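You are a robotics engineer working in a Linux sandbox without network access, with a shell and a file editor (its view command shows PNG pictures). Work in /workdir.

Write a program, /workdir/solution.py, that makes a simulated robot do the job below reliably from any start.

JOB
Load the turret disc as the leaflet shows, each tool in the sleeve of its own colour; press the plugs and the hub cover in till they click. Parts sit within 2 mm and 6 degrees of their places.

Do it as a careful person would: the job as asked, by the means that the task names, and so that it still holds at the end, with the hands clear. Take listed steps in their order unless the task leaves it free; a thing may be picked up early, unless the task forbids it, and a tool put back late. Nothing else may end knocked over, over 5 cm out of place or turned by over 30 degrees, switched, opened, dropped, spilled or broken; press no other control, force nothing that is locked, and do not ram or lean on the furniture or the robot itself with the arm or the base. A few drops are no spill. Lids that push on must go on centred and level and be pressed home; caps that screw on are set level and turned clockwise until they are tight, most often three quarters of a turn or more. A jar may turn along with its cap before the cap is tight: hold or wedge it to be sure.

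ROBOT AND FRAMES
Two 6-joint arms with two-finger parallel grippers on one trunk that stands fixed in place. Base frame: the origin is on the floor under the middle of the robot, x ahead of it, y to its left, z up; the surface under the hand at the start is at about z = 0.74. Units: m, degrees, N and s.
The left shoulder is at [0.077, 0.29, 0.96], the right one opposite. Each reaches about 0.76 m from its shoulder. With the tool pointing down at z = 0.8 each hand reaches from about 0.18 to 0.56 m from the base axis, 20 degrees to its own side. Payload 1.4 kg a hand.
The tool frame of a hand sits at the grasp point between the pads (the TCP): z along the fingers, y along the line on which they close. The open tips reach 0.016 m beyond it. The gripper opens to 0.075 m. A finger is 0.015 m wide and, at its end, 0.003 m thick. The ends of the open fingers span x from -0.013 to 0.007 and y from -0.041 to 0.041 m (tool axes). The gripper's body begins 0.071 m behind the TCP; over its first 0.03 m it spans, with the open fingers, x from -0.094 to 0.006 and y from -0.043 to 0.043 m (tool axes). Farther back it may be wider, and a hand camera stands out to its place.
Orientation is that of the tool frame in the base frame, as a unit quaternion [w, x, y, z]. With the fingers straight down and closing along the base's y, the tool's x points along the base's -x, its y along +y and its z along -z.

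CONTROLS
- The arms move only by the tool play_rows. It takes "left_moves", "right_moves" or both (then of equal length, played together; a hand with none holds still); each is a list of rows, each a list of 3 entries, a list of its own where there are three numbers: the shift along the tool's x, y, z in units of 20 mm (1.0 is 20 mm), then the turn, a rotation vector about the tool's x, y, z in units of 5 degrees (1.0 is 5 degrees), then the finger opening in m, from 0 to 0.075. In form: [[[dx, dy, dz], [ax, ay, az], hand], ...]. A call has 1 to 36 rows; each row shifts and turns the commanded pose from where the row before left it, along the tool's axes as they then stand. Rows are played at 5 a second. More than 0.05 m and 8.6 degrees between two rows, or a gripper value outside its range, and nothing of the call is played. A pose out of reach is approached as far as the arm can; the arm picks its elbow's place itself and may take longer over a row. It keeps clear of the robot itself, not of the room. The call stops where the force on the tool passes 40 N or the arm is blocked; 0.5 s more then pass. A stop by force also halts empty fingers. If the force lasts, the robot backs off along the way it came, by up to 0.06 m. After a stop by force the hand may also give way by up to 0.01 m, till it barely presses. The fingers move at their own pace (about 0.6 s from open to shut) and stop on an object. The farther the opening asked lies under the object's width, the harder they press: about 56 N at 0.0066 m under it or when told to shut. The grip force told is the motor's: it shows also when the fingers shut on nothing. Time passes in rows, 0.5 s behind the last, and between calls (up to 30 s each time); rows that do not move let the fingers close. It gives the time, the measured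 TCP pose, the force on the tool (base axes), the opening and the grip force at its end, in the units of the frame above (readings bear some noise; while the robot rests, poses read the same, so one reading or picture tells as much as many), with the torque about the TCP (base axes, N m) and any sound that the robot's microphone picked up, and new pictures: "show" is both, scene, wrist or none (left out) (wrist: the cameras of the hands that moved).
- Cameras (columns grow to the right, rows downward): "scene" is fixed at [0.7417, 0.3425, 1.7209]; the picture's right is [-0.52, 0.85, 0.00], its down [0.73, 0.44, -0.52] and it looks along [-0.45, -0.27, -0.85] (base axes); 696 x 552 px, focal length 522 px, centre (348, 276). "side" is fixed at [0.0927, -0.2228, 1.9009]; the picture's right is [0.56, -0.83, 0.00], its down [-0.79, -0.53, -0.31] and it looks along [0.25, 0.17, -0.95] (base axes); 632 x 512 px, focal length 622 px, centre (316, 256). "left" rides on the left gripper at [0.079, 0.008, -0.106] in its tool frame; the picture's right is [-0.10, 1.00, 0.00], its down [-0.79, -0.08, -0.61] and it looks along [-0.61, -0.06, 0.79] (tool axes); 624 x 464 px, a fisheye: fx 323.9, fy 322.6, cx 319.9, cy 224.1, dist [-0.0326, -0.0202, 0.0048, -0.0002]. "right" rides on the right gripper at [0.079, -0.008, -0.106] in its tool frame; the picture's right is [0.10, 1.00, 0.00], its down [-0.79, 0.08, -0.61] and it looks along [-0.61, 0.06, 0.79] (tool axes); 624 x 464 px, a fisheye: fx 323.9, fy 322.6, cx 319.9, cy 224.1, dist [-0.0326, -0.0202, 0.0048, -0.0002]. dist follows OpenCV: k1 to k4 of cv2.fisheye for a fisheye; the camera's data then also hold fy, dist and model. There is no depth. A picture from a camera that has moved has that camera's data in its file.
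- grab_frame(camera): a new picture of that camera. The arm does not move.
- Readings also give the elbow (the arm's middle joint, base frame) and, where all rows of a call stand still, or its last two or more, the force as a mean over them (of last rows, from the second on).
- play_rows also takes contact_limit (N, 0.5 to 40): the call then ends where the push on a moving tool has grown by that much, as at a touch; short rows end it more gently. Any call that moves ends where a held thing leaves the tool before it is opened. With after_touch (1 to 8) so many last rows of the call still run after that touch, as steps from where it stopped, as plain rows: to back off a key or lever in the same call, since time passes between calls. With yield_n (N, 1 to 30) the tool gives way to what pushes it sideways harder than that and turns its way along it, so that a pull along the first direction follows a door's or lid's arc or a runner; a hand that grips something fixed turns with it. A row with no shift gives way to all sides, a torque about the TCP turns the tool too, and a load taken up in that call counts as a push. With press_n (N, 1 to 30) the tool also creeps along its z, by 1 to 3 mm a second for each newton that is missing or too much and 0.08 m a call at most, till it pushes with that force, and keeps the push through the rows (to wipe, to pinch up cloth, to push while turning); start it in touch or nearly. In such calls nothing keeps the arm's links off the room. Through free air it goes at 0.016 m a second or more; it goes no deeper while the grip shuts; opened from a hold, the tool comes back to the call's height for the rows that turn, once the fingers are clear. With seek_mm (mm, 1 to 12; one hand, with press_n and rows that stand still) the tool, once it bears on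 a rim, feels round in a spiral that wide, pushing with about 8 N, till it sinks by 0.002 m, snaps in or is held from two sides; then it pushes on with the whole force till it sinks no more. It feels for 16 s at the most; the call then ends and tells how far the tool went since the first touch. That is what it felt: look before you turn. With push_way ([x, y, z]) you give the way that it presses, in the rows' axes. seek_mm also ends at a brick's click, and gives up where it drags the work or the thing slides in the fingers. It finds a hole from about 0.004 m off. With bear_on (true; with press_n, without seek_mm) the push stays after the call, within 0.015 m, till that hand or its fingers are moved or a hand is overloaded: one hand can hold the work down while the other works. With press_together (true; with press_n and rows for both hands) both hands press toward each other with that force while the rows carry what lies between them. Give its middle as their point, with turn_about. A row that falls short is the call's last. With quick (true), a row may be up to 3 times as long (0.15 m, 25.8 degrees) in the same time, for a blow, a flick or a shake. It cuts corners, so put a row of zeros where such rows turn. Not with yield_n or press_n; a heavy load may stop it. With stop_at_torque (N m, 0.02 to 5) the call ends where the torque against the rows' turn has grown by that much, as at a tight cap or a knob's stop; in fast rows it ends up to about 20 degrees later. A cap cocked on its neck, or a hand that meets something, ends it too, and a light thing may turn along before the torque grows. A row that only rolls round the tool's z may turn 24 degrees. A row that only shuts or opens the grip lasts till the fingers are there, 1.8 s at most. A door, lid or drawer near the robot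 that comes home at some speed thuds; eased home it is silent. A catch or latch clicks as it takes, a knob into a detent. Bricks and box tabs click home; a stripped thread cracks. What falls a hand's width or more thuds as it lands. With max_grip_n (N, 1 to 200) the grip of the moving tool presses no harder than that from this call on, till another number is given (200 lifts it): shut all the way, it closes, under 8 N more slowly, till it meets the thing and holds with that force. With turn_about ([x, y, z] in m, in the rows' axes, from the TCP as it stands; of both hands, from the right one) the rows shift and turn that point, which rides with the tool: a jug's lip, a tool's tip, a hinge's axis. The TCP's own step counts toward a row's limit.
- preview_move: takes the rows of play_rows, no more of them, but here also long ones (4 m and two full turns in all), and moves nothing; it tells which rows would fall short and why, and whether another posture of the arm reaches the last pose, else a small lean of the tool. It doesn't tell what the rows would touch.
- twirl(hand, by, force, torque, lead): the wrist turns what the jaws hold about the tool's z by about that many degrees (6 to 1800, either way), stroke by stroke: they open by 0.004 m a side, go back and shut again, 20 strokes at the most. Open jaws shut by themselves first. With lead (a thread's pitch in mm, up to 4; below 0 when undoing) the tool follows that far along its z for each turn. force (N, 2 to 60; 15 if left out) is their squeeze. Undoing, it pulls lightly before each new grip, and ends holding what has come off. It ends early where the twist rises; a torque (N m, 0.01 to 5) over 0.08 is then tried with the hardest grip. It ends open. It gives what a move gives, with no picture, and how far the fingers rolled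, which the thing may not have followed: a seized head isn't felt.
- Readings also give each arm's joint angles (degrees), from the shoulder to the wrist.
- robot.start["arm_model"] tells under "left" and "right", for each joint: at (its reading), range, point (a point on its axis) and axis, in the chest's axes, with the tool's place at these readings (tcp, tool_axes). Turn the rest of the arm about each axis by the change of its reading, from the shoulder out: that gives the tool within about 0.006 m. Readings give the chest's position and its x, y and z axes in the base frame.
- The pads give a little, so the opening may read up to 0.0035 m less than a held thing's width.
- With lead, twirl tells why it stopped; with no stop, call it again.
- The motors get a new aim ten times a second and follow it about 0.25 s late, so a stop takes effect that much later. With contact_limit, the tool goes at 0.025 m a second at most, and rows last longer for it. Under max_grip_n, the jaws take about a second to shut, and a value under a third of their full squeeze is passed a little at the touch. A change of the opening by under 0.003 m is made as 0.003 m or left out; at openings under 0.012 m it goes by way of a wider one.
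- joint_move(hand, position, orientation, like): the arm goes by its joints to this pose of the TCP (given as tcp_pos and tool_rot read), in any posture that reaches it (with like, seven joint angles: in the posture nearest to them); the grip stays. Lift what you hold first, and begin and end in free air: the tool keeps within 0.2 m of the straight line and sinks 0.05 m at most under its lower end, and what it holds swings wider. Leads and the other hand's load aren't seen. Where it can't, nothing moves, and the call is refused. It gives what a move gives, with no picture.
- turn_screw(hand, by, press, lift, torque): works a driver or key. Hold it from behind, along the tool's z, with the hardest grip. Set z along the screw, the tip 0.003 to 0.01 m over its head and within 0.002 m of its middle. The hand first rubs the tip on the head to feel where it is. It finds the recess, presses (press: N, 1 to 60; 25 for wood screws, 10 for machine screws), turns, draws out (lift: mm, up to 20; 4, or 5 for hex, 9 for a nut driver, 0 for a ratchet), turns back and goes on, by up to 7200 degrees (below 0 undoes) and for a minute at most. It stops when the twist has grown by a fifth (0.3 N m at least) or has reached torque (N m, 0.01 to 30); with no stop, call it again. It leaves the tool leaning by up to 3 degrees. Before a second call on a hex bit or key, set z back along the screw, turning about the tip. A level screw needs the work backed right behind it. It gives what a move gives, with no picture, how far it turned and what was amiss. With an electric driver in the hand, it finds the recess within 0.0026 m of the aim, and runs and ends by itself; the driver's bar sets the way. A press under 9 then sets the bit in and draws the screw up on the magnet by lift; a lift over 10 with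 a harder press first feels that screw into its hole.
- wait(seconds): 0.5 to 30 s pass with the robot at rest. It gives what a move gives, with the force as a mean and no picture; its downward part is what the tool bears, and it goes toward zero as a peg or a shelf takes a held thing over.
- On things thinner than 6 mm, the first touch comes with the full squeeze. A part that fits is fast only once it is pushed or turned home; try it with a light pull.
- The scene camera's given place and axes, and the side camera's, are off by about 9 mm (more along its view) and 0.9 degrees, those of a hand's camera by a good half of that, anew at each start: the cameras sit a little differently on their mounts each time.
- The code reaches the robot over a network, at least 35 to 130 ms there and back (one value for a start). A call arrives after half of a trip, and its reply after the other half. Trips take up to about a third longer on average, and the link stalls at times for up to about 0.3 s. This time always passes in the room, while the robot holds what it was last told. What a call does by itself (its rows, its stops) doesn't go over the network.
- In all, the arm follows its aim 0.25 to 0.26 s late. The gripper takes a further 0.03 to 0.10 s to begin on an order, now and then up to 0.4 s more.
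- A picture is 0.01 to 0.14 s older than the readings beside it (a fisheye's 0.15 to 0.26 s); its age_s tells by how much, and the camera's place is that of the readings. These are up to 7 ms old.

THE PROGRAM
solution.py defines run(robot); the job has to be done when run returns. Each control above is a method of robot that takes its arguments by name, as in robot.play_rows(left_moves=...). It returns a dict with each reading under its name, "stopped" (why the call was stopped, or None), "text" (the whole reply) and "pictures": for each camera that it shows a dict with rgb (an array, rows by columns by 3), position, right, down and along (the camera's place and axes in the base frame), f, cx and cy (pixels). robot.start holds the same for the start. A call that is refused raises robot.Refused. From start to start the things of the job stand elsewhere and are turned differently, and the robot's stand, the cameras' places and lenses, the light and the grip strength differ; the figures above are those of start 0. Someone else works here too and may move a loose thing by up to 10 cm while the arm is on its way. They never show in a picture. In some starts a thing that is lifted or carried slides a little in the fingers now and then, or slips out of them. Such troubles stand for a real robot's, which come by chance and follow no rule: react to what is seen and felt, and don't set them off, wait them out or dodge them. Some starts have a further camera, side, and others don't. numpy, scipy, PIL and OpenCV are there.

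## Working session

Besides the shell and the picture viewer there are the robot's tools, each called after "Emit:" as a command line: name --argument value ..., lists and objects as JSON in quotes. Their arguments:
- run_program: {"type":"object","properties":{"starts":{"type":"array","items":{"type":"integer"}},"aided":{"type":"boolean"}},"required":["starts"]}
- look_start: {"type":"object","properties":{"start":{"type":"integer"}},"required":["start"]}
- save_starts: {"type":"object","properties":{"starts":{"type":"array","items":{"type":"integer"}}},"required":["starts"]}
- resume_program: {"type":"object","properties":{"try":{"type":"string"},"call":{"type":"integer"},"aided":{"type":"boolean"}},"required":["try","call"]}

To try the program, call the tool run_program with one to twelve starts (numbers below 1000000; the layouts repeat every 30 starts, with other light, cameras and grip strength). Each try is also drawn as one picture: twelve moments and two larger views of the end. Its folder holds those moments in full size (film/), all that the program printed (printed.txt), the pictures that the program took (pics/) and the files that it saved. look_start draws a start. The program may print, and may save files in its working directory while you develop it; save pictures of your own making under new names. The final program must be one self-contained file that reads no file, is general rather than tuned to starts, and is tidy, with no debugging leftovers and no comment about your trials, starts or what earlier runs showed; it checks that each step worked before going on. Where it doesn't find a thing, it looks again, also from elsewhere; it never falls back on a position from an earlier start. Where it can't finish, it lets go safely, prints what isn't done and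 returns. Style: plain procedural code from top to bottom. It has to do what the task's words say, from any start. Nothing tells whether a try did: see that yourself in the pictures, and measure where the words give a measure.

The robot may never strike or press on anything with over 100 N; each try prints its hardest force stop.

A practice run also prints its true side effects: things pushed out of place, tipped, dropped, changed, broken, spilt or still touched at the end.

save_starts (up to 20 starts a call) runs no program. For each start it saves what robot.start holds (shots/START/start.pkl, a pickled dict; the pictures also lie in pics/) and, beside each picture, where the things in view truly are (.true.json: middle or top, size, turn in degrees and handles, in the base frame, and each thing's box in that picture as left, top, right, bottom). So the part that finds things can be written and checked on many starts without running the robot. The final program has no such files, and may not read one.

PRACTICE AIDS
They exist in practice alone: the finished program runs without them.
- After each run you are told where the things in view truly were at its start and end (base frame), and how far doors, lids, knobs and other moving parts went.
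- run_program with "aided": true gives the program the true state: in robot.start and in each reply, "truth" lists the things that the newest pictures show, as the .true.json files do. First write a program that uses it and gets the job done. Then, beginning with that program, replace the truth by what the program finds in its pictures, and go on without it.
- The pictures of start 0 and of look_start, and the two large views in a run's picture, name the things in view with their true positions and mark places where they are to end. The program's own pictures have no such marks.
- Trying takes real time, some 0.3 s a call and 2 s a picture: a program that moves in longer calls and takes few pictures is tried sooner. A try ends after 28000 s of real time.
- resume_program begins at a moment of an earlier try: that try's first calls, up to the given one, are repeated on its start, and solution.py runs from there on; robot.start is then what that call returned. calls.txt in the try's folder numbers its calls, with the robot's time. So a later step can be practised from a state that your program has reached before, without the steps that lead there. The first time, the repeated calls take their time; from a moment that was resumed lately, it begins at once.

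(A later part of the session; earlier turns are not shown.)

```bash
cd /workdir && wc -c src/*.py && cat src/l_job.py src/k_handle.py
```

```text
  5046 src/a_math.py
  7868 src/b_arm.py
 10060 src/c_shapes.py
 12464 src/d_vision.py
  4333 src/e_calib.py
  3642 src/e_room.py
 14066 src/f_find.py
  2097 src/g_survey.py
 13937 src/h_plan.py
  6026 src/i_move.py
  9549 src/j_look.py
 10641 src/k_handle.py
  5968 src/l_job.py
105697 total


# ---------------------------------------------------------------- the job

# The leaflet's steps, with the stations counted from 0; within each step the far stations come first.
STEPS = ([("cover", None)] + [("plug", station) for station in (5, 2, 7)] + [("holder", station) for station in (4, 3, 1, 6, 0)]
         + [(LABELS[station] + " sleeve", station) for station in (4, 3, 1, 6, 0)]
         + [(LABELS[station] + " tool", station) for station in (4, 6, 3, 0, 1)])


def choose_plan(job, parts, seat=None):
    """The best plan that the robot allows for taking one of these parts to a seat, or else just aside; None if there is none."""
    for _ in range(40):
        plans = [plan_aside(job, part) if seat is None else plan_carry(job, part, seat) for part in parts]
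        plan = min(plans, key=lambda plan: plan["cost"], default=None)
        if not plan or np.isinf(plan["cost"]):
            return None
        opening = opening_for(plan["part"], plan["gap"])
        if all(is_allowed(job, plan["arm"], place @ plan["grasp"], opening) for place in (plan["part"]["pose"], plan["goal"])):
            return plan
        note("  not allowed", describe(plan))  #dev
        refuse(plan)


def choose_shove(job, name):
    """The best shove that the robot allows for any loose part of this name, or None."""
    for plan in [plan for part in loose(job, name) for plan in plan_shoves(job, part)]:
        start = plan["part"]["pose"] @ plan["grasp"]
        if all(is_allowed(job, plan["arm"], pose(length * plan["way"]) @ start, 0.0) for length in (0, SHOVE)):
            return plan


def carry_out(job, plan):
    """Follows a plan; tells whether its part is home afterwards."""
    arm, part = plan["arm"], plan["part"]
    try:
        if not pick(job, plan):
            return False
        if not plan["staged"]:
            return put_in(job, arm, plan["goal"])
        set_down(job, arm, plan["goal"])
    except Dropped:
        part["pose"], arm["held"] = held_pose(arm), None
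        job["dropped"].append(part["name"])
        set_opening(job, arm, opening_for(part, GAPS[1]))
        lose(job, part)
    except job["robot"].Refused as e: note("REFUSED", e); refuse(plan); arm["held"] and put_aside(job, arm)  #dev
    except job["robot"].Refused:
        refuse(plan)
        if arm["held"]:
            put_aside(job, arm)
    return False


def fetch_early(job):
    """Stands aside the parts behind the disc that could not be reached when their turn comes."""
    for _ in range(3):
        plan = choose_plan(job, [part for part in loose(job) if distance(part["pose"], job["disc"]["pose"]) < 0.23 and gets_shut_in(job, part)])
        if not plan:
            break
        note("EARLY", plan["part"]["name"], describe(plan))  #dev
        carry_out(job, plan)


def next_plan(job, name, seat):
    """A plan for a part of this name or, where that is hard, for one that stands in its way; None if there is neither."""
    plan = choose_plan(job, loose(job, name), seat)
    if plan and plan["cost"] < 16:
        return plan
    hindrances = [thing for part in loose(job, name) for thing in in_the_way(job, part, seat, plan["cost"] if plan else np.inf)]
    note("  in the way", [thing["name"] for thing in hindrances], describe(plan) if plan else "")  #dev
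    return choose_plan(job, hindrances) or plan


def do_step(job, name, station):
    """Brings a part of this name home at a station; tells whether it is."""
    job["step"], seat, searches = (name, station), seat_of(job, name, station), 0
    fetch_early(job)
    for _ in range(20):
        plan = next_plan(job, name, seat)
        note("PLAN", plan["part"]["name"] if plan else name, station, describe(plan) if plan else "NONE")  #dev
        if plan:
            if carry_out(job, plan):
                plan["part"].update(done=True, pose=plan["goal"])
                return True
            continue
        plan = choose_shove(job, name)
        note("SHOVE", describe_shove(plan) if plan else "NONE")  #dev
        if plan:
            shove(job, plan)
        elif searches < 2:
            searches, doubtful = searches + 1, loose(job, name)
            for part in doubtful:
                forget(job, part)
            search(job, (doubtful[0]["pose"] if doubtful else seat)[:3, 3])
        else:
            break
    return False


def survey(robot):
    """Looks round till the disc is found, then finds the parts. Returns what is known, or None if there is no disc."""
    job = dict(robot=robot, arms=[start_arm(robot.start, hand) for hand in HANDS], clicked=False, parts=[], doubted=[], dropped=[], step=None)
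    job["views"] = first_look(job)
    if not learn_room(job, job["views"]):
        job["views"] += look_round(job, SECOND_ROUND)
        if not learn_room(job, job["views"]):
            return None
    find_parts(job, job["views"], *table_bounds(job))
    note("missing", missing_parts(job))  #dev
    return job


def clear_away(job):
    """Empties and parks both hands."""
    for arm in sorted(job["arms"], key=lambda arm: arm["parked"]):
        try:
            if arm["held"]:
                put_aside(job, arm)
            park(job, arm)
        except (Dropped, job["robot"].Refused):
            print("The", arm["hand"], "hand could not be cleared away.")


def run(robot):
    job, steps = survey(robot), list(STEPS)
    if not job:
        print("Nothing is done: the turret disc was not found.")
        return
    try:
        for kind in SEAT_HEIGHTS:
            for step in [step for step in steps if step[0].endswith(kind)] * 2:
                if step in steps and do_step(job, *step):
                    steps.remove(step)
            if any(name.endswith(kind) for name, _ in steps):
                break
    except (Dropped, robot.Refused) as error:
        print("Stopped:", repr(error))
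    clear_away(job)
    print("Not done: " + ", ".join(name for name, _ in steps) if steps else "The turret disc is loaded.")


# ---------------------------------------------------------------- taking and setting down

def refuse(plan):
    """Rules a plan's grasp out for as long as the part stays where it is."""
    plan["part"].setdefault("refused", np.zeros((2, len(LEANS), len(FACINGS))))[plan["choice"]] = np.inf


def opening_for(part, gap):
    return min(WIDEST, hold_of(part)["width"] + 2 * gap)


def over(part, grasp, spare=0.008):
    """A grasp's tool pose, raised till the fingertips pass over the part."""
    tool = part["pose"] @ grasp
    return raised(tool, heights(part["pose"], part["shape"]["corners"]).max() - heights(tool, FINGERTIP).min() + spare)


def is_still_there(job, plan, reply):
    """Tells from a picture taken on the way to a plan's part whether that and its neighbours are in place, and else searches for them."""
    arm, part = plan["arm"], plan["part"]
    if reply["short"]:
        arm["barred"].append(part["pose"] @ plan["grasp"])
        return False
    view = observe(job, arm, reply)
    if confirm(job, part, [view]):
        gone = moved_away(job, view)
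    else:
        gone = [part]
        arm["barred"].append(part["pose"] @ plan["grasp"])
    if gone:
        lose(job, gone[0])
    return not gone


def come_over(job, plan, opening):
    """Brings the hand over a plan's part, looking from high and from low; tells whether all is as planned."""
    arm, part = plan["arm"], plan["part"]
    if not is_still_there(job, plan, travel(job, arm, over(part, plan["grasp"]), True, opening)):
        return False
    arm["opening"] = opening
    return is_still_there(job, plan, glide(job, arm, over(part, plan["grasp"]), True))


def come_down(job, plan):
    """Lowers the hand to a plan's pose at its part; tells whether it got there."""
    arm, tool = plan["arm"], plan["part"]["pose"] @ plan["grasp"]
    steer(job, arm, over(plan["part"], plan["grasp"]), within=0.0015)
    short = glide(job, arm, raised(tool, 0.001), pace=0.3)["short"]
    note("  down", mm(miss(arm, tool, PAD)))  #dev
    return not short and np.linalg.norm(steer(job, arm, tool, within=0.0012)) < 0.005


def shove(job, plan):
    """Pushes a part a little way along, and finds it again."""
    arm, part = plan["arm"], plan["part"]
    if come_over(job, plan, 0.0):
        start = part["pose"] @ plan["grasp"]
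        arm["barred"].append(start)
        for length in (SHOVE, SHOVE - 0.006) if come_down(job, plan) else ():
            glide(job, arm, pose(length * plan["way"]) @ start, pace=0.12)
            note("  shoved", mm(tool_now(arm)[:3, 3] - start[:3, 3]))  #dev
        lose(job, part)


def has_wrong_end(job, plan):
    """A fallen plug looks alike either way up, but its stem is thinner than its knob."""
    has_stem, wants_stem = plan["arm"]["width"] < 0.0195, abs(LEANS[plan["choice"][1]]) > np.pi / 2
    return plan["part"]["kind"] == "plug" and "plug" in job["dropped"] and has_stem != wants_stem


def pick(job, plan):
    """Takes the planned part and lifts it free; tells whether that worked."""
    arm, part, grasp, opening = plan["arm"], plan["part"], plan["grasp"], opening_for(plan["part"], plan["gap"])
    if not come_over(job, plan, opening):
        return False
    if come_down(job, plan):
        set_opening(job, arm, 0)
    tool = part["pose"] @ grasp  #dev
    note("  shut", mm(miss(arm, tool, PAD)), "width %.1f" % (arm["width"] * 1000))  #dev
    if abs(arm["width"] + 0.001 - hold_of(part)["width"]) > 0.005:
        set_opening(job, arm, opening)
        refuse(plan)
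        return False
    if has_wrong_end(job, plan):
        set_opening(job, arm, opening)
        note("  WRONG END")  #dev
        part["pose"] = upside_down(part)
        return False
    grip = squared(inverse(tool_now(arm)) @ part["pose"], inverse(grasp))
    arm.update(held=part, held_width=arm["width"], taken=grip, grip=grip)
    arm["first"] = grip  #dev
    part.pop("refused", None)
    step_clear(job, arm)
    glide(job, arm, raised(tool_now(arm), lift_of(part)), pace=0.3)
    return True


def held_pose(arm):
    return tool_now(arm) @ arm["grip"]


def holding(arm, place):
    """The tool pose that holds the part at this pose."""
    return place @ inverse(arm["grip"])


def let_go(job, arm, place):
    """Opens the hand with the part at this pose and draws back; returns a view of the part."""
    part = arm["held"]
    arm["trail"] = np.zeros(6)
    glide(job, arm, holding(arm, place))
    arm["held"], part["pose"] = None, place
    set_opening(job, arm, opening_for(part, GAPS[1]))
    return observe(job, arm, glide(job, arm, over(part, inverse(arm["grip"]), 0.018), True, 0.3))


def bring(job, arm, place):
    """Carries the held part to a pose, checking on the way how it sits in the fingers."""
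    check_grip(job, arm, observe(job, arm, travel(job, arm, holding(arm, place), True)))
    glide(job, arm, holding(arm, raised(place, 0.005)))
    arm["trail"] = arm["command"] - arm["joints"]
    check_grip(job, arm, observe(job, arm, glide(job, arm, holding(arm, place), True)))


def set_down(job, arm, place):
    """Puts the held part on a free spot of the table."""
    part = arm["held"]
    bring(job, arm, raised(place, 0.005))
    steer(job, arm, holding(arm, raised(place, 0.005)), arm["grip"][:3, 3], 0.0015)
    glide(job, arm, holding(arm, raised(place, -0.004)), pace=0.15)
    if not confirm(job, part, [let_go(job, arm, pose(above(arm, place) * [1, 1, 0]) @ place)]):
        lose(job, part)


def put_aside(job, arm):
    """Stands the held part on the free spot that is easiest to reach with the present grip."""
    maps = relief(others(job, arm["held"]))
    places = np.concatenate([spot @ spin(2, FACINGS) for spot in free_spots(job, maps, 14)])
    q = readings_for(arm, holding(arm, places))
    room = joint_room(arm, q)
    level = clearance(maps, hand_points(arm, q, holding(arm, places), arm["width"] + 2 * GAPS[0]))
    set_down(job, arm, places[np.argmax(np.minimum(room / (5 * DEG), level) - np.nan_to_num(np.abs(q[:, 4:]).sum(1)) / 4)])


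# ---------------------------------------------------------------- putting in

HOVER = 0.004
PROBES = np.r_[np.zeros((2, 3)), 0.001 * ring(4), np.zeros((1, 3)), 0.0018 * ring(5, 0.6)]
PUSH_FITS = ("plug", "cover")


def above(arm, goal):
    """Where the held part's foot is from its goal."""
    return (held_pose(arm) - goal)[:3, 3]


def has_sunk(arm, goal, by):
    """Whether the held part's foot is so deep in its bore."""
    return above(arm, goal)[2] < hold_of(arm["held"])["depth"] - by and np.linalg.norm(above(arm, goal)[:2]) < 0.009


def find_bore(job, arm, goal):
    """Dips the held part at its bore till its foot is in; tells whether it is."""
    depth, bias = hold_of(arm["held"])["depth"], np.zeros(3)
    for probe in PROBES:
        rim = pose(bias + probe + depth * UP) @ goal
        if np.linalg.norm(steer(job, arm, holding(arm, raised(rim, HOVER)), arm["grip"][:3, 3]) * [1, 1, 0.5]) > 0.005:
            note("  BLOCKED", mm(above(arm, rim)))  #dev
            return False
        before = above(arm, rim)  #dev
        glide(job, arm, holding(arm, raised(rim, -0.01)), pace=0.15)
        note("  dip", mm(before), mm(above(arm, goal) - depth * UP))  #dev
        if has_sunk(arm, goal, 0.0035):
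            return True
        touch = pose(held_pose(arm)[:3, 3], goal[:3, :3])
        push(job, arm, [touch], 10)
        note("  push", mm(above(arm, goal) - depth * UP))  #dev
        if has_sunk(arm, goal, 0.0045):
            return True
        check_grip(job, arm, observe(job, arm, push(job, arm, [touch], 4, True)))
        note("  seen", mm(above(arm, goal) - depth * UP))  #dev
        if has_sunk(arm, goal, 0.003):
            return True
        bias = np.clip(bias - 0.5 * (above(arm, goal) - probe) * [1, 1, 0], -0.002, 0.002)
        glide(job, arm, holding(arm, raised(rim, HOVER + 0.003)))
    return False


def slide_home(job, arm, goal):
    """Lowers a part that is in its bore; where it sticks, it is rocked and twisted under a light push."""
    depth = hold_of(arm["held"])["depth"]
    glide(job, arm, holding(arm, raised(goal, -0.005)), pace=0.25)
    for size in (1, 1.7, 2.5):
        note("  slide", mm(above(arm, goal)))  #dev
        if above(arm, goal)[2] < 0.002:
            break
        middle = pose([0, 0, (depth - above(arm, goal)[2]) / 2])
        turns = np.c_[np.zeros((9, 3)), np.r_[ring(8) * 1.5 + ring(8)[:, 1:2] * 3 * UP, [[0, 0, 0]]] * size * DEG]
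        push(job, arm, raised(goal, above(arm, goal)[2] - 0.002) @ middle @ from_six(turns) @ inverse(middle), 3 + 3 * size)
        glide(job, arm, holding(arm, raised(goal, -0.005)), pace=0.25)
    return has_sunk(arm, goal, 0.012)


def press_home(job, arm, goal):
    """Presses the held part harder and harder till it clicks."""
    for force in (14, 22, 30, 38, 46):
        if not job["clicked"]:
            push(job, arm, [goal], force)
            note("  press", force, mm(above(arm, goal)), job["clicked"])  #dev
    return job["clicked"]


def is_seated(job, part, view, goal):
    """Measures a part that was let go in its bore."""
    trials = []
    for place in (goal, part["pose"]):
        trial = dict(part, pose=place)
        for reach, spread in ((16, 0.006), (4, 0.002)):
            twist = 3 * DEG if part["kind"] == "holder" else 1e-4
            result = fit([trial], [view], others(job, part), [0.0005, 0.0005, spread, 0.5 * DEG, 0.5 * DEG, twist], reach)
        trials.append((result["share"], trial["pose"]))
    share, part["pose"] = max(trials, key=lambda trial: trial[0])
    off = to_six(inverse(goal) @ part["pose"])
    note("  seated?", mm(off[:3]), deg(off[3:]), "%.2f" % share, "%.2f" % agreement(part, [view], others(job, part))[0])  #dev
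    return share > 0.38 and np.abs(off[:3]).max() < 0.003 and np.abs(off[3:]).max() < 5 * DEG


def put_in(job, arm, goal):
    """Puts the held part in its seat and lets go of it; tells whether it is home. A part that will not go in is put aside."""
    part = arm["held"]
    for _ in range(2):
        bring(job, arm, raised(goal, hold_of(part)["depth"] + HOVER))
        job["clicked"] = False
        if find_bore(job, arm, goal) and (press_home if part["kind"] in PUSH_FITS else slide_home)(job, arm, goal):
            view = let_go(job, arm, raised(goal, 0 if job["clicked"] else max(0, above(arm, goal)[2])))
            return is_seated(job, part, view, goal)
        arm["trail"] = np.zeros(6)
        glide(job, arm, raised(tool_now(arm), hold_of(part)["depth"] + 0.015 - min(above(arm, goal)[2], hold_of(part)["depth"])), pace=0.3)
    put_aside(job, arm)
    lose(job, part)
    return False
```

```bash
cd /workdir && cat src/i_move.py src/j_look.py
```

```text
# ---------------------------------------------------------------- getting about

RISES = np.arange(0, 0.3, 0.02)
LOWEST_CRUISE = TABLE + 0.1


def cruise_room(arm, maps, q, opening):
    """How many margins the hand and its load keep at these joint readings, with height to spare for sagging and sliding."""
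    tools = modelled_tool(arm, q, 0, arm["tune"])
    points = [hand_points(arm, q, tools, max(arm["width"], opening))]
    if arm["held"]:
        points.append(carry(tools @ arm["grip"], arm["held"]["shape"]["corners"]) - 0.02 * UP)
    return clearance(maps, np.concatenate(points, -2) - 0.015 * UP)


def column(arm, maps, tool, opening):
    """Joint readings from a pose straight up as far as the arm goes, and the index from which the hand is clear of all things."""
    q = leaning_readings(arm, raised(tool, RISES), 3 * DEG)
    q = q[:np.r_[np.isnan(q[:, 0]), True].argmax()] if not np.isnan(q[0, 0]) else arm["joints"][None]
    return q, min(len(q) - 1, np.r_[cruise_room(arm, maps, q, opening) == len(MARGINS), True].argmax())


def drawn_in(arm, q):
    """Joint readings that hold the hand high and near the arm's foot, in the same direction as these."""
    return joints_for(arm, round_foot(arm, arm["side"] * q[0] / DEG, 0.3, 1.04, 0, 10))


def step_clear(job, arm):
    """Takes a small step away from what stands close beside the hand or its load, so that neither catches on rising."""
    tool, steps = tool_now(arm), np.concatenate([np.zeros((1, 3)), 0.005 * ring(8), 0.01 * ring(12)]) + 0.002 * UP
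    points = [hand_points(arm, arm["joints"], tool, arm["width"])]
    if arm["held"]:
        points.append(carry(tool @ arm["grip"], arm["held"]["shape"]["corners"]) + 0.004 * UP)
    best = np.minimum(clearance(relief(others(job, arm["held"])), np.concatenate(points) + steps[:, None]), 4).argmax()
    if best:
        note("  way out", mm(steps[best]))  #dev
        glide(job, arm, pose(steps[best]) @ tool, pace=0.2)


def travel(job, arm, tool, picture=False, opening=0.0, spare=0.0):
    """Takes the hand straight up, then across by the lowest clear way, to a clear height over a pose; higher if it is blocked.

    Once they are clear, the fingers open at least so far."""
    make_way(job, arm)
    maps, opening = np.maximum(relief(others(job, arm["held"])), LOWEST_CRUISE) + spare, max(opening, arm["opening"])
    up, first = column(arm, maps, tool_now(arm), opening)
    arm.update(nudge=np.eye(4), trail=np.zeros(6), parked=False)
    down, last = column(arm, maps, tool, opening)
    ways = [(up[:first + k + 1], [], down[last:last + k + 1][::-1]) for k in range(8)]
    ways += [(up[:first + 3], [drawn_in(arm, up[0]), drawn_in(arm, down[0])], down[last:last + 3][::-1])]

    def room(way):
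        stops = [way[0][-1], *way[1], way[2][0]]
        return cruise_room(arm, maps, np.concatenate([np.linspace(a, b, 30)[1:-1] for a, b in zip(stops[:-1], stops[1:])]), opening).min()

    rise, across, sink = next((way for way in ways if room(way) == len(MARGINS)), None) or max(ways[::-1], key=room)
    note("travel", arm["hand"], len(rise), len(across), len(sink), room((rise, across, sink)))  #dev
    reply = swing(job, arm, rise[1:], pace=0.6) if len(rise) > 1 else dict(short=False, stopped=None)
    if reply["stopped"] and spare and arm["held"]:
        raise Dropped
    if spare or not reply["short"]:
        arm["opening"] = opening
        reply = swing(job, arm, [*across, *sink], picture)
        arm["trail"] = arm["command"] - arm["joints"]
    if spare or not reply["short"]:
        return reply
    step_clear(job, arm)
    return travel(job, arm, tool, picture, opening, 0.06)


def park(job, arm):
    if not arm["parked"]:
        travel(job, arm, round_foot(arm, *PARKED))
        arm["parked"] = True


def make_way(job, arm):
    park(job, job["arms"][arm is job["arms"][0]])


def glide(job, arm, tool, picture=False, pace=0.4):
    """Moves the tool straight to a pose, allowing for how the arm trails its command."""
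    start = tool_now(arm)
    shift, turn = tool[:3, 3] - start[:3, 3], to_six(inverse(start) @ tool)[3:]
    share = np.linspace(0, 1, 2 + int(np.linalg.norm(shift) / 0.012))[1:, None]
    tools = pose(share * shift) @ start @ from_six(share * np.r_[0, 0, 0, turn])
    return swing(job, arm, leaning_readings(arm, tools) + arm["trail"], picture, pace)


def miss(arm, tool, point):
    """How far a point that rides with the tool is from where it would be at this pose."""
    return carry(tool_now(arm), point) - carry(tool, point)


def steer(job, arm, tool, point=PAD, within=0.0006):
    """Corrects what is left between the tool and a pose near by; returns what is then still left."""
    for turn in range(3):
        arm["trail"], left = arm["command"] - arm["joints"], miss(arm, tool, point)
        if np.linalg.norm(left * [1, 1, within / 0.0015]) < within or (turn > 1 and np.linalg.norm(left) > 0.006):
            break
        if glide(job, arm, tool)["short"]:
            break
    return miss(arm, tool, point)


def push(job, arm, places, force, picture=False):
    """Bears straight down on the held part with a force, while aiming it at these poses in turn."""
    offsets = push_offsets(arm, arm["joints"], carry(forward(arm, arm["joints"]), arm["grip"][:3, 3]))
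    return swing(job, arm, readings_for(arm, np.array(places) @ inverse(arm["grip"])) + force * offsets, picture, 0.35)


def is_allowed(job, arm, tool, opening):
    """Whether the hand may come down to a pose: none like it has been barred, and the robot lets it."""
    if any(np.linalg.norm(to_six(inverse(barred) @ tool) * [1, 1, 1, 0.04, 0.04, 0.04]) < 0.012 for barred in arm["barred"]):
        return False
    make_way(job, arm)
    q = leaning_readings(arm, raised(pose([-0.001, 0, 0]) @ tool, np.array([0.04, -0.001])))
    path = np.concatenate([np.linspace(arm["command"], q[0], 7)[1:], q[1:]])
    return not np.isnan(path).any() and f" {len(path)} (row" not in job["robot"].preview_move(**rows_along(arm, path, opening))["text"]


# ---------------------------------------------------------------- looking closely

def observe(job, arm, reply, afresh=False):
    """Corrects the hand's pose by the known things in a reply's picture, and returns the view."""
    view, held = seen_in(arm, reply), arm["held"]
    at_disc = distance(view["tool"], job["disc"]["pose"]) < 0.115
    marks = [job["disc"]] + [part for part in job["parts"] if part is not held and (part["done"] or not at_disc)]
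    marks += [thing for thing in job["fixtures"] if thing["kind"] == "rack" and not at_disc]
    if held:
        held["pose"] = view["tool"] @ arm["grip"]
    moved = [dict(mark) for mark in marks]
    shift, reach = (0.004, 18) if afresh else (0.002, 9)
    result = fit(moved, [view], others(job, *marks), [shift] * 3 + [0.4 * DEG] * 3, reach, pose(view["tool"][:3, 3]))
    correction = marks[0]["pose"] @ inverse(moved[0]["pose"])
    note("  observe", mm(carry(correction, view["tool"][:3, 3]) - view["tool"][:3, 3]), deg(to_six(correction)[3:]), "%.2f %.0f" % (result["share"], result["amount"]))  #dev
    if result["share"] < 0.5 and not afresh:
        arm["nudge"] = np.eye(4)
        return observe(job, arm, play(job, arm, [arm["command"]], True), True)
    if result["share"] > 0.35:
        arm["nudge"] = correction @ arm["nudge"]
    return keep_view(job, place_view(view, tool_now(arm)))  #dev
    return place_view(view, tool_now(arm))


def presence(job, part, views):
    """How well a part's colours show at its place, and how much of it is in sure sight, clear of the platform's edge."""
    return agreement(part, views, others(job, part) + [make_thing("platform", job["fixtures"][1]["pose"] @ pose([0.008, 0, 0]))])


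def confirm(job, part, views):
    """Refits a loose part to these pictures; tells whether it is there, as far as they show its place."""
    if presence(job, part, views)[1] < 0.2:
        note("  confirm", part["name"], "HIDDEN") if len(views) == 1 else 0  #dev
        return True
    trial = settle(dict(part), views, others(job, part), 12, 0.9)
    note("  confirm", part["name"], mm((trial["pose"] - part["pose"])[:3, 3]), "%.2f %.2f seen %.2f" % (trial["colours"], trial["share"], trial["seen"])) if len(views) == 1 or trial["rating"] < 0.8 else 0  #dev
    there = trial["colours"] > -0.1 and trial["share"] > 0.43
    if there:
        part["pose"] = trial["pose"]
    return there


def moved_away(job, view):
    """The loose parts near the hand whose places are plainly empty, leaving out those that were doubted before."""
    near = [part for part in loose(job) if distance(part["pose"], view["tool"]) < 0.17 and part["name"] not in job["doubted"]]
    gone = [part for part in near for colours, seen in [presence(job, part, [view])] if colours < -0.55 and seen > 0.4]
    job["doubted"] += [part["name"] for part in gone]
    return gone


def squared(grip, nominal):
    """The pads centre a part and square it, but leave it free to slide and to pivot between them."""
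    shift = to_six(pose(-PAD) @ grip @ inverse(nominal) @ pose(PAD))
    return pose(PAD) @ from_six(shift * [1, 0, 1, 0, 1, 0]) @ pose(-PAD) @ nominal


def fit_in_hand(job, arm, view, grip, slide, pivot, reach):
    """Fits the held part to a picture, beginning from a grip; returns a rating and the grip found."""
    trial, scene = dict(arm["held"], pose=view["tool"] @ grip), others(job, arm["held"])
    along = trial["pose"][:3, 2]
    across = unit(np.cross(view["tool"][:3, 1], along))
    frame = pose(carry(view["tool"], PAD), np.stack([across, np.cross(along, across), along], 1))
    for width in (reach, 4):
        result = fit([trial], [view], scene, [0.0012, 0.0004, slide, 0.4 * DEG, pivot * DEG, 0.4 * DEG], width, frame)
    return result["share"] + agreement(trial, [view], scene)[0] / 3, inverse(view["tool"]) @ trial["pose"]


def check_grip(job, arm, view):
    """Measures how the part sits in the fingers, where it may have slid down or pivoted."""
    part = arm["held"]
    rating, arm["grip"] = fit_in_hand(job, arm, view, arm["taken"], 0.0012, 1.5, 6)
    first = rating  #dev
    if rating < 0.75:
        slides = np.arange(0, part["shape"]["corners"][:, 2].max() - hold_of(part)["from top"], 0.006)
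        trials = [fit_in_hand(job, arm, view, arm["taken"] @ pose(-slide * UP), 0.003, 5, 16) for slide in slides]
        better, grip = max(trials, key=lambda trial: trial[0])
        if better > rating + 0.1:
            rating, arm["grip"], arm["taken"] = better, grip, grip  #dev
            arm["grip"] = arm["taken"] = grip
    part["pose"] = view["tool"] @ arm["grip"]
    d = to_six(pose(-PAD) @ arm["grip"] @ inverse(arm["first"]) @ pose(PAD)); note("  grip", mm(d[:3]), deg(d[3:]), "%.2f" % first, "SLID %.2f" % rating if rating != first else "")  #dev


def forget(job, part):
    note("LOST", part["name"]); mark_lost(job)  #dev
    job["parts"] = without(job["parts"], [part])


# ---------------------------------------------------------------- searching

VANTAGES = (tool_pose((0, 0, 0), FACINGS[:, None, None], np.arange(-15, 61, 15)[:, None] * DEG)
            @ pose(np.outer(np.arange(0.1, 0.33, 0.025), [-0.1, 0, -1]))).reshape(-1, 4, 4)


def look_from(job, vantage):
    return observe(job, vantage["arm"], travel(job, vantage["arm"], vantage["tool"], True, WIDEST))


def vantages(job, place, part):
    """Three poses from which the hands' cameras see a place, or the part there, from near by and from different sides."""
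    maps, tools, options, chosen = relief(others(job, part)), pose(place) @ VANTAGES, [], []
    for arm in job["arms"]:
        q, eyes = readings_for(arm, tools), (tools @ arm["mount"])[:, :3, 3] - place
        fits = (joint_room(arm, q) > 5 * DEG) & (arm["side"] * tools[:, 1, 3] > -0.08)
        fits[fits] = cruise_room(arm, np.maximum(maps, LOWEST_CRUISE), q[fits], WIDEST) == len(MARGINS)
        costs = np.linalg.norm(eyes, axis=1) + 0.2 * is_hidden(arm, maps, place, tools) + 0.02 * (q[:, 4:] ** 2).sum(1)
        options += [dict(arm=arm, tool=tools[k], way=unit(eyes[k]), cost=costs[k]) for k in np.nonzero(fits)[0]]

    def cost(option):
        return option["cost"] + sum(0.25 * np.exp(6 * (option["way"] @ each["way"] - 1)) + 0.04 * (option["arm"] is not each["arm"]) for each in chosen)

    while options and len(chosen) < 3:
        chosen.append(min(options, key=cost))
    return chosen


def look_closely(job, views, place, part=None):
    """Adds close pictures of a place to these, and searches there anew."""
    note("  closely", mm(place), part["name"] if part else "")  #dev
    views += [dict(look_from(job, vantage), aim=place) for vantage in vantages(job, place, part)]
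    job["parts"] = without(job["parts"], [part])
    known = loose(job)
    find_parts(job, views, place[:2] - 0.09, place[:2] + 0.09)
    for reamer in without(loose(job, "green tool"), known):
        note("  streaks %.2f %.2f" % tuple(streakiness(each, views[-3:]) for each in (reamer["pose"], upside_down(reamer))))  #dev
        if not any(np.linalg.norm(socket[:3, 3] - reamer["pose"][:3, 3]) < 0.003 for socket in sockets(job, "green tool")):
            reamer["pose"] = max(reamer["pose"], upside_down(reamer), key=lambda each: streakiness(each, views[-3:]))


def follow_up(job, views, places, count):
    """While a part is missing, looks closely at so many of these places as have not been looked at closely yet."""
    for place in places:
        if count and missing_parts(job) and all(np.linalg.norm((view["aim"] - place)[:2]) > 0.04 for view in views if "aim" in view):
            look_closely(job, views, place)
            count -= 1


def blind_spots(job, place):
    """The places behind the disc and the racks, nearest to this one first."""
    spots = list(carry(job["disc"]["pose"], 0.15 * ring(7, 0.0)[[0, 1, -1]]))
    spots += [middle_of(thing) + [0.09, 0, 0] for thing in job["fixtures"] if thing["kind"] == "rack"]
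    return sorted((np.r_[spot[:2], TABLE + 0.015] for spot in spots), key=lambda spot: np.linalg.norm(spot - place))


def recheck(job, views, low, high):
    """Brings the known things of a region up to date with new pictures."""
    find_fixtures(job, views, low - 0.1, high + 0.1)
    for part in loose(job):
        near = nearest_views(views, middle_of(part), 4) if is_within(middle_of(part), low, high) else []
        if near and not confirm(job, part, near):
            forget(job, part)


def search(job, place):
    """Takes new pictures, first round a place and then everywhere, till all the loose parts are known again.

    What is found fallen or fits poorly is looked at closely, and so are weak signs of what is missing."""
    views, near = [], nearest_views(job["views"], place, 5)
    for olds, low, high in ((near, place[:2] - 0.2, place[:2] + 0.2), (without(job["views"], near), *table_bounds(job))):
        views += [look_from(job, old) for old in sorted(olds, key=lambda view: view["arm"]["parked"])]
        recheck(job, views, low, high)
        known = loose(job)
        signs = find_parts(job, views, low, high)
        for part in without(loose(job), known):
            if fits_poorly(part) or slant(part["pose"]) > 0.01:
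                look_closely(job, views, middle_of(part), part)
        follow_up(job, views, signs, 2)
        note("  missing", missing_parts(job))  #dev
        if not missing_parts(job):
            return
    follow_up(job, views, [np.r_[place[:2], TABLE + 0.03]] + blind_spots(job, place), 6)


def lose(job, part):
    forget(job, part)
    search(job, part["pose"][:3, 3])
```

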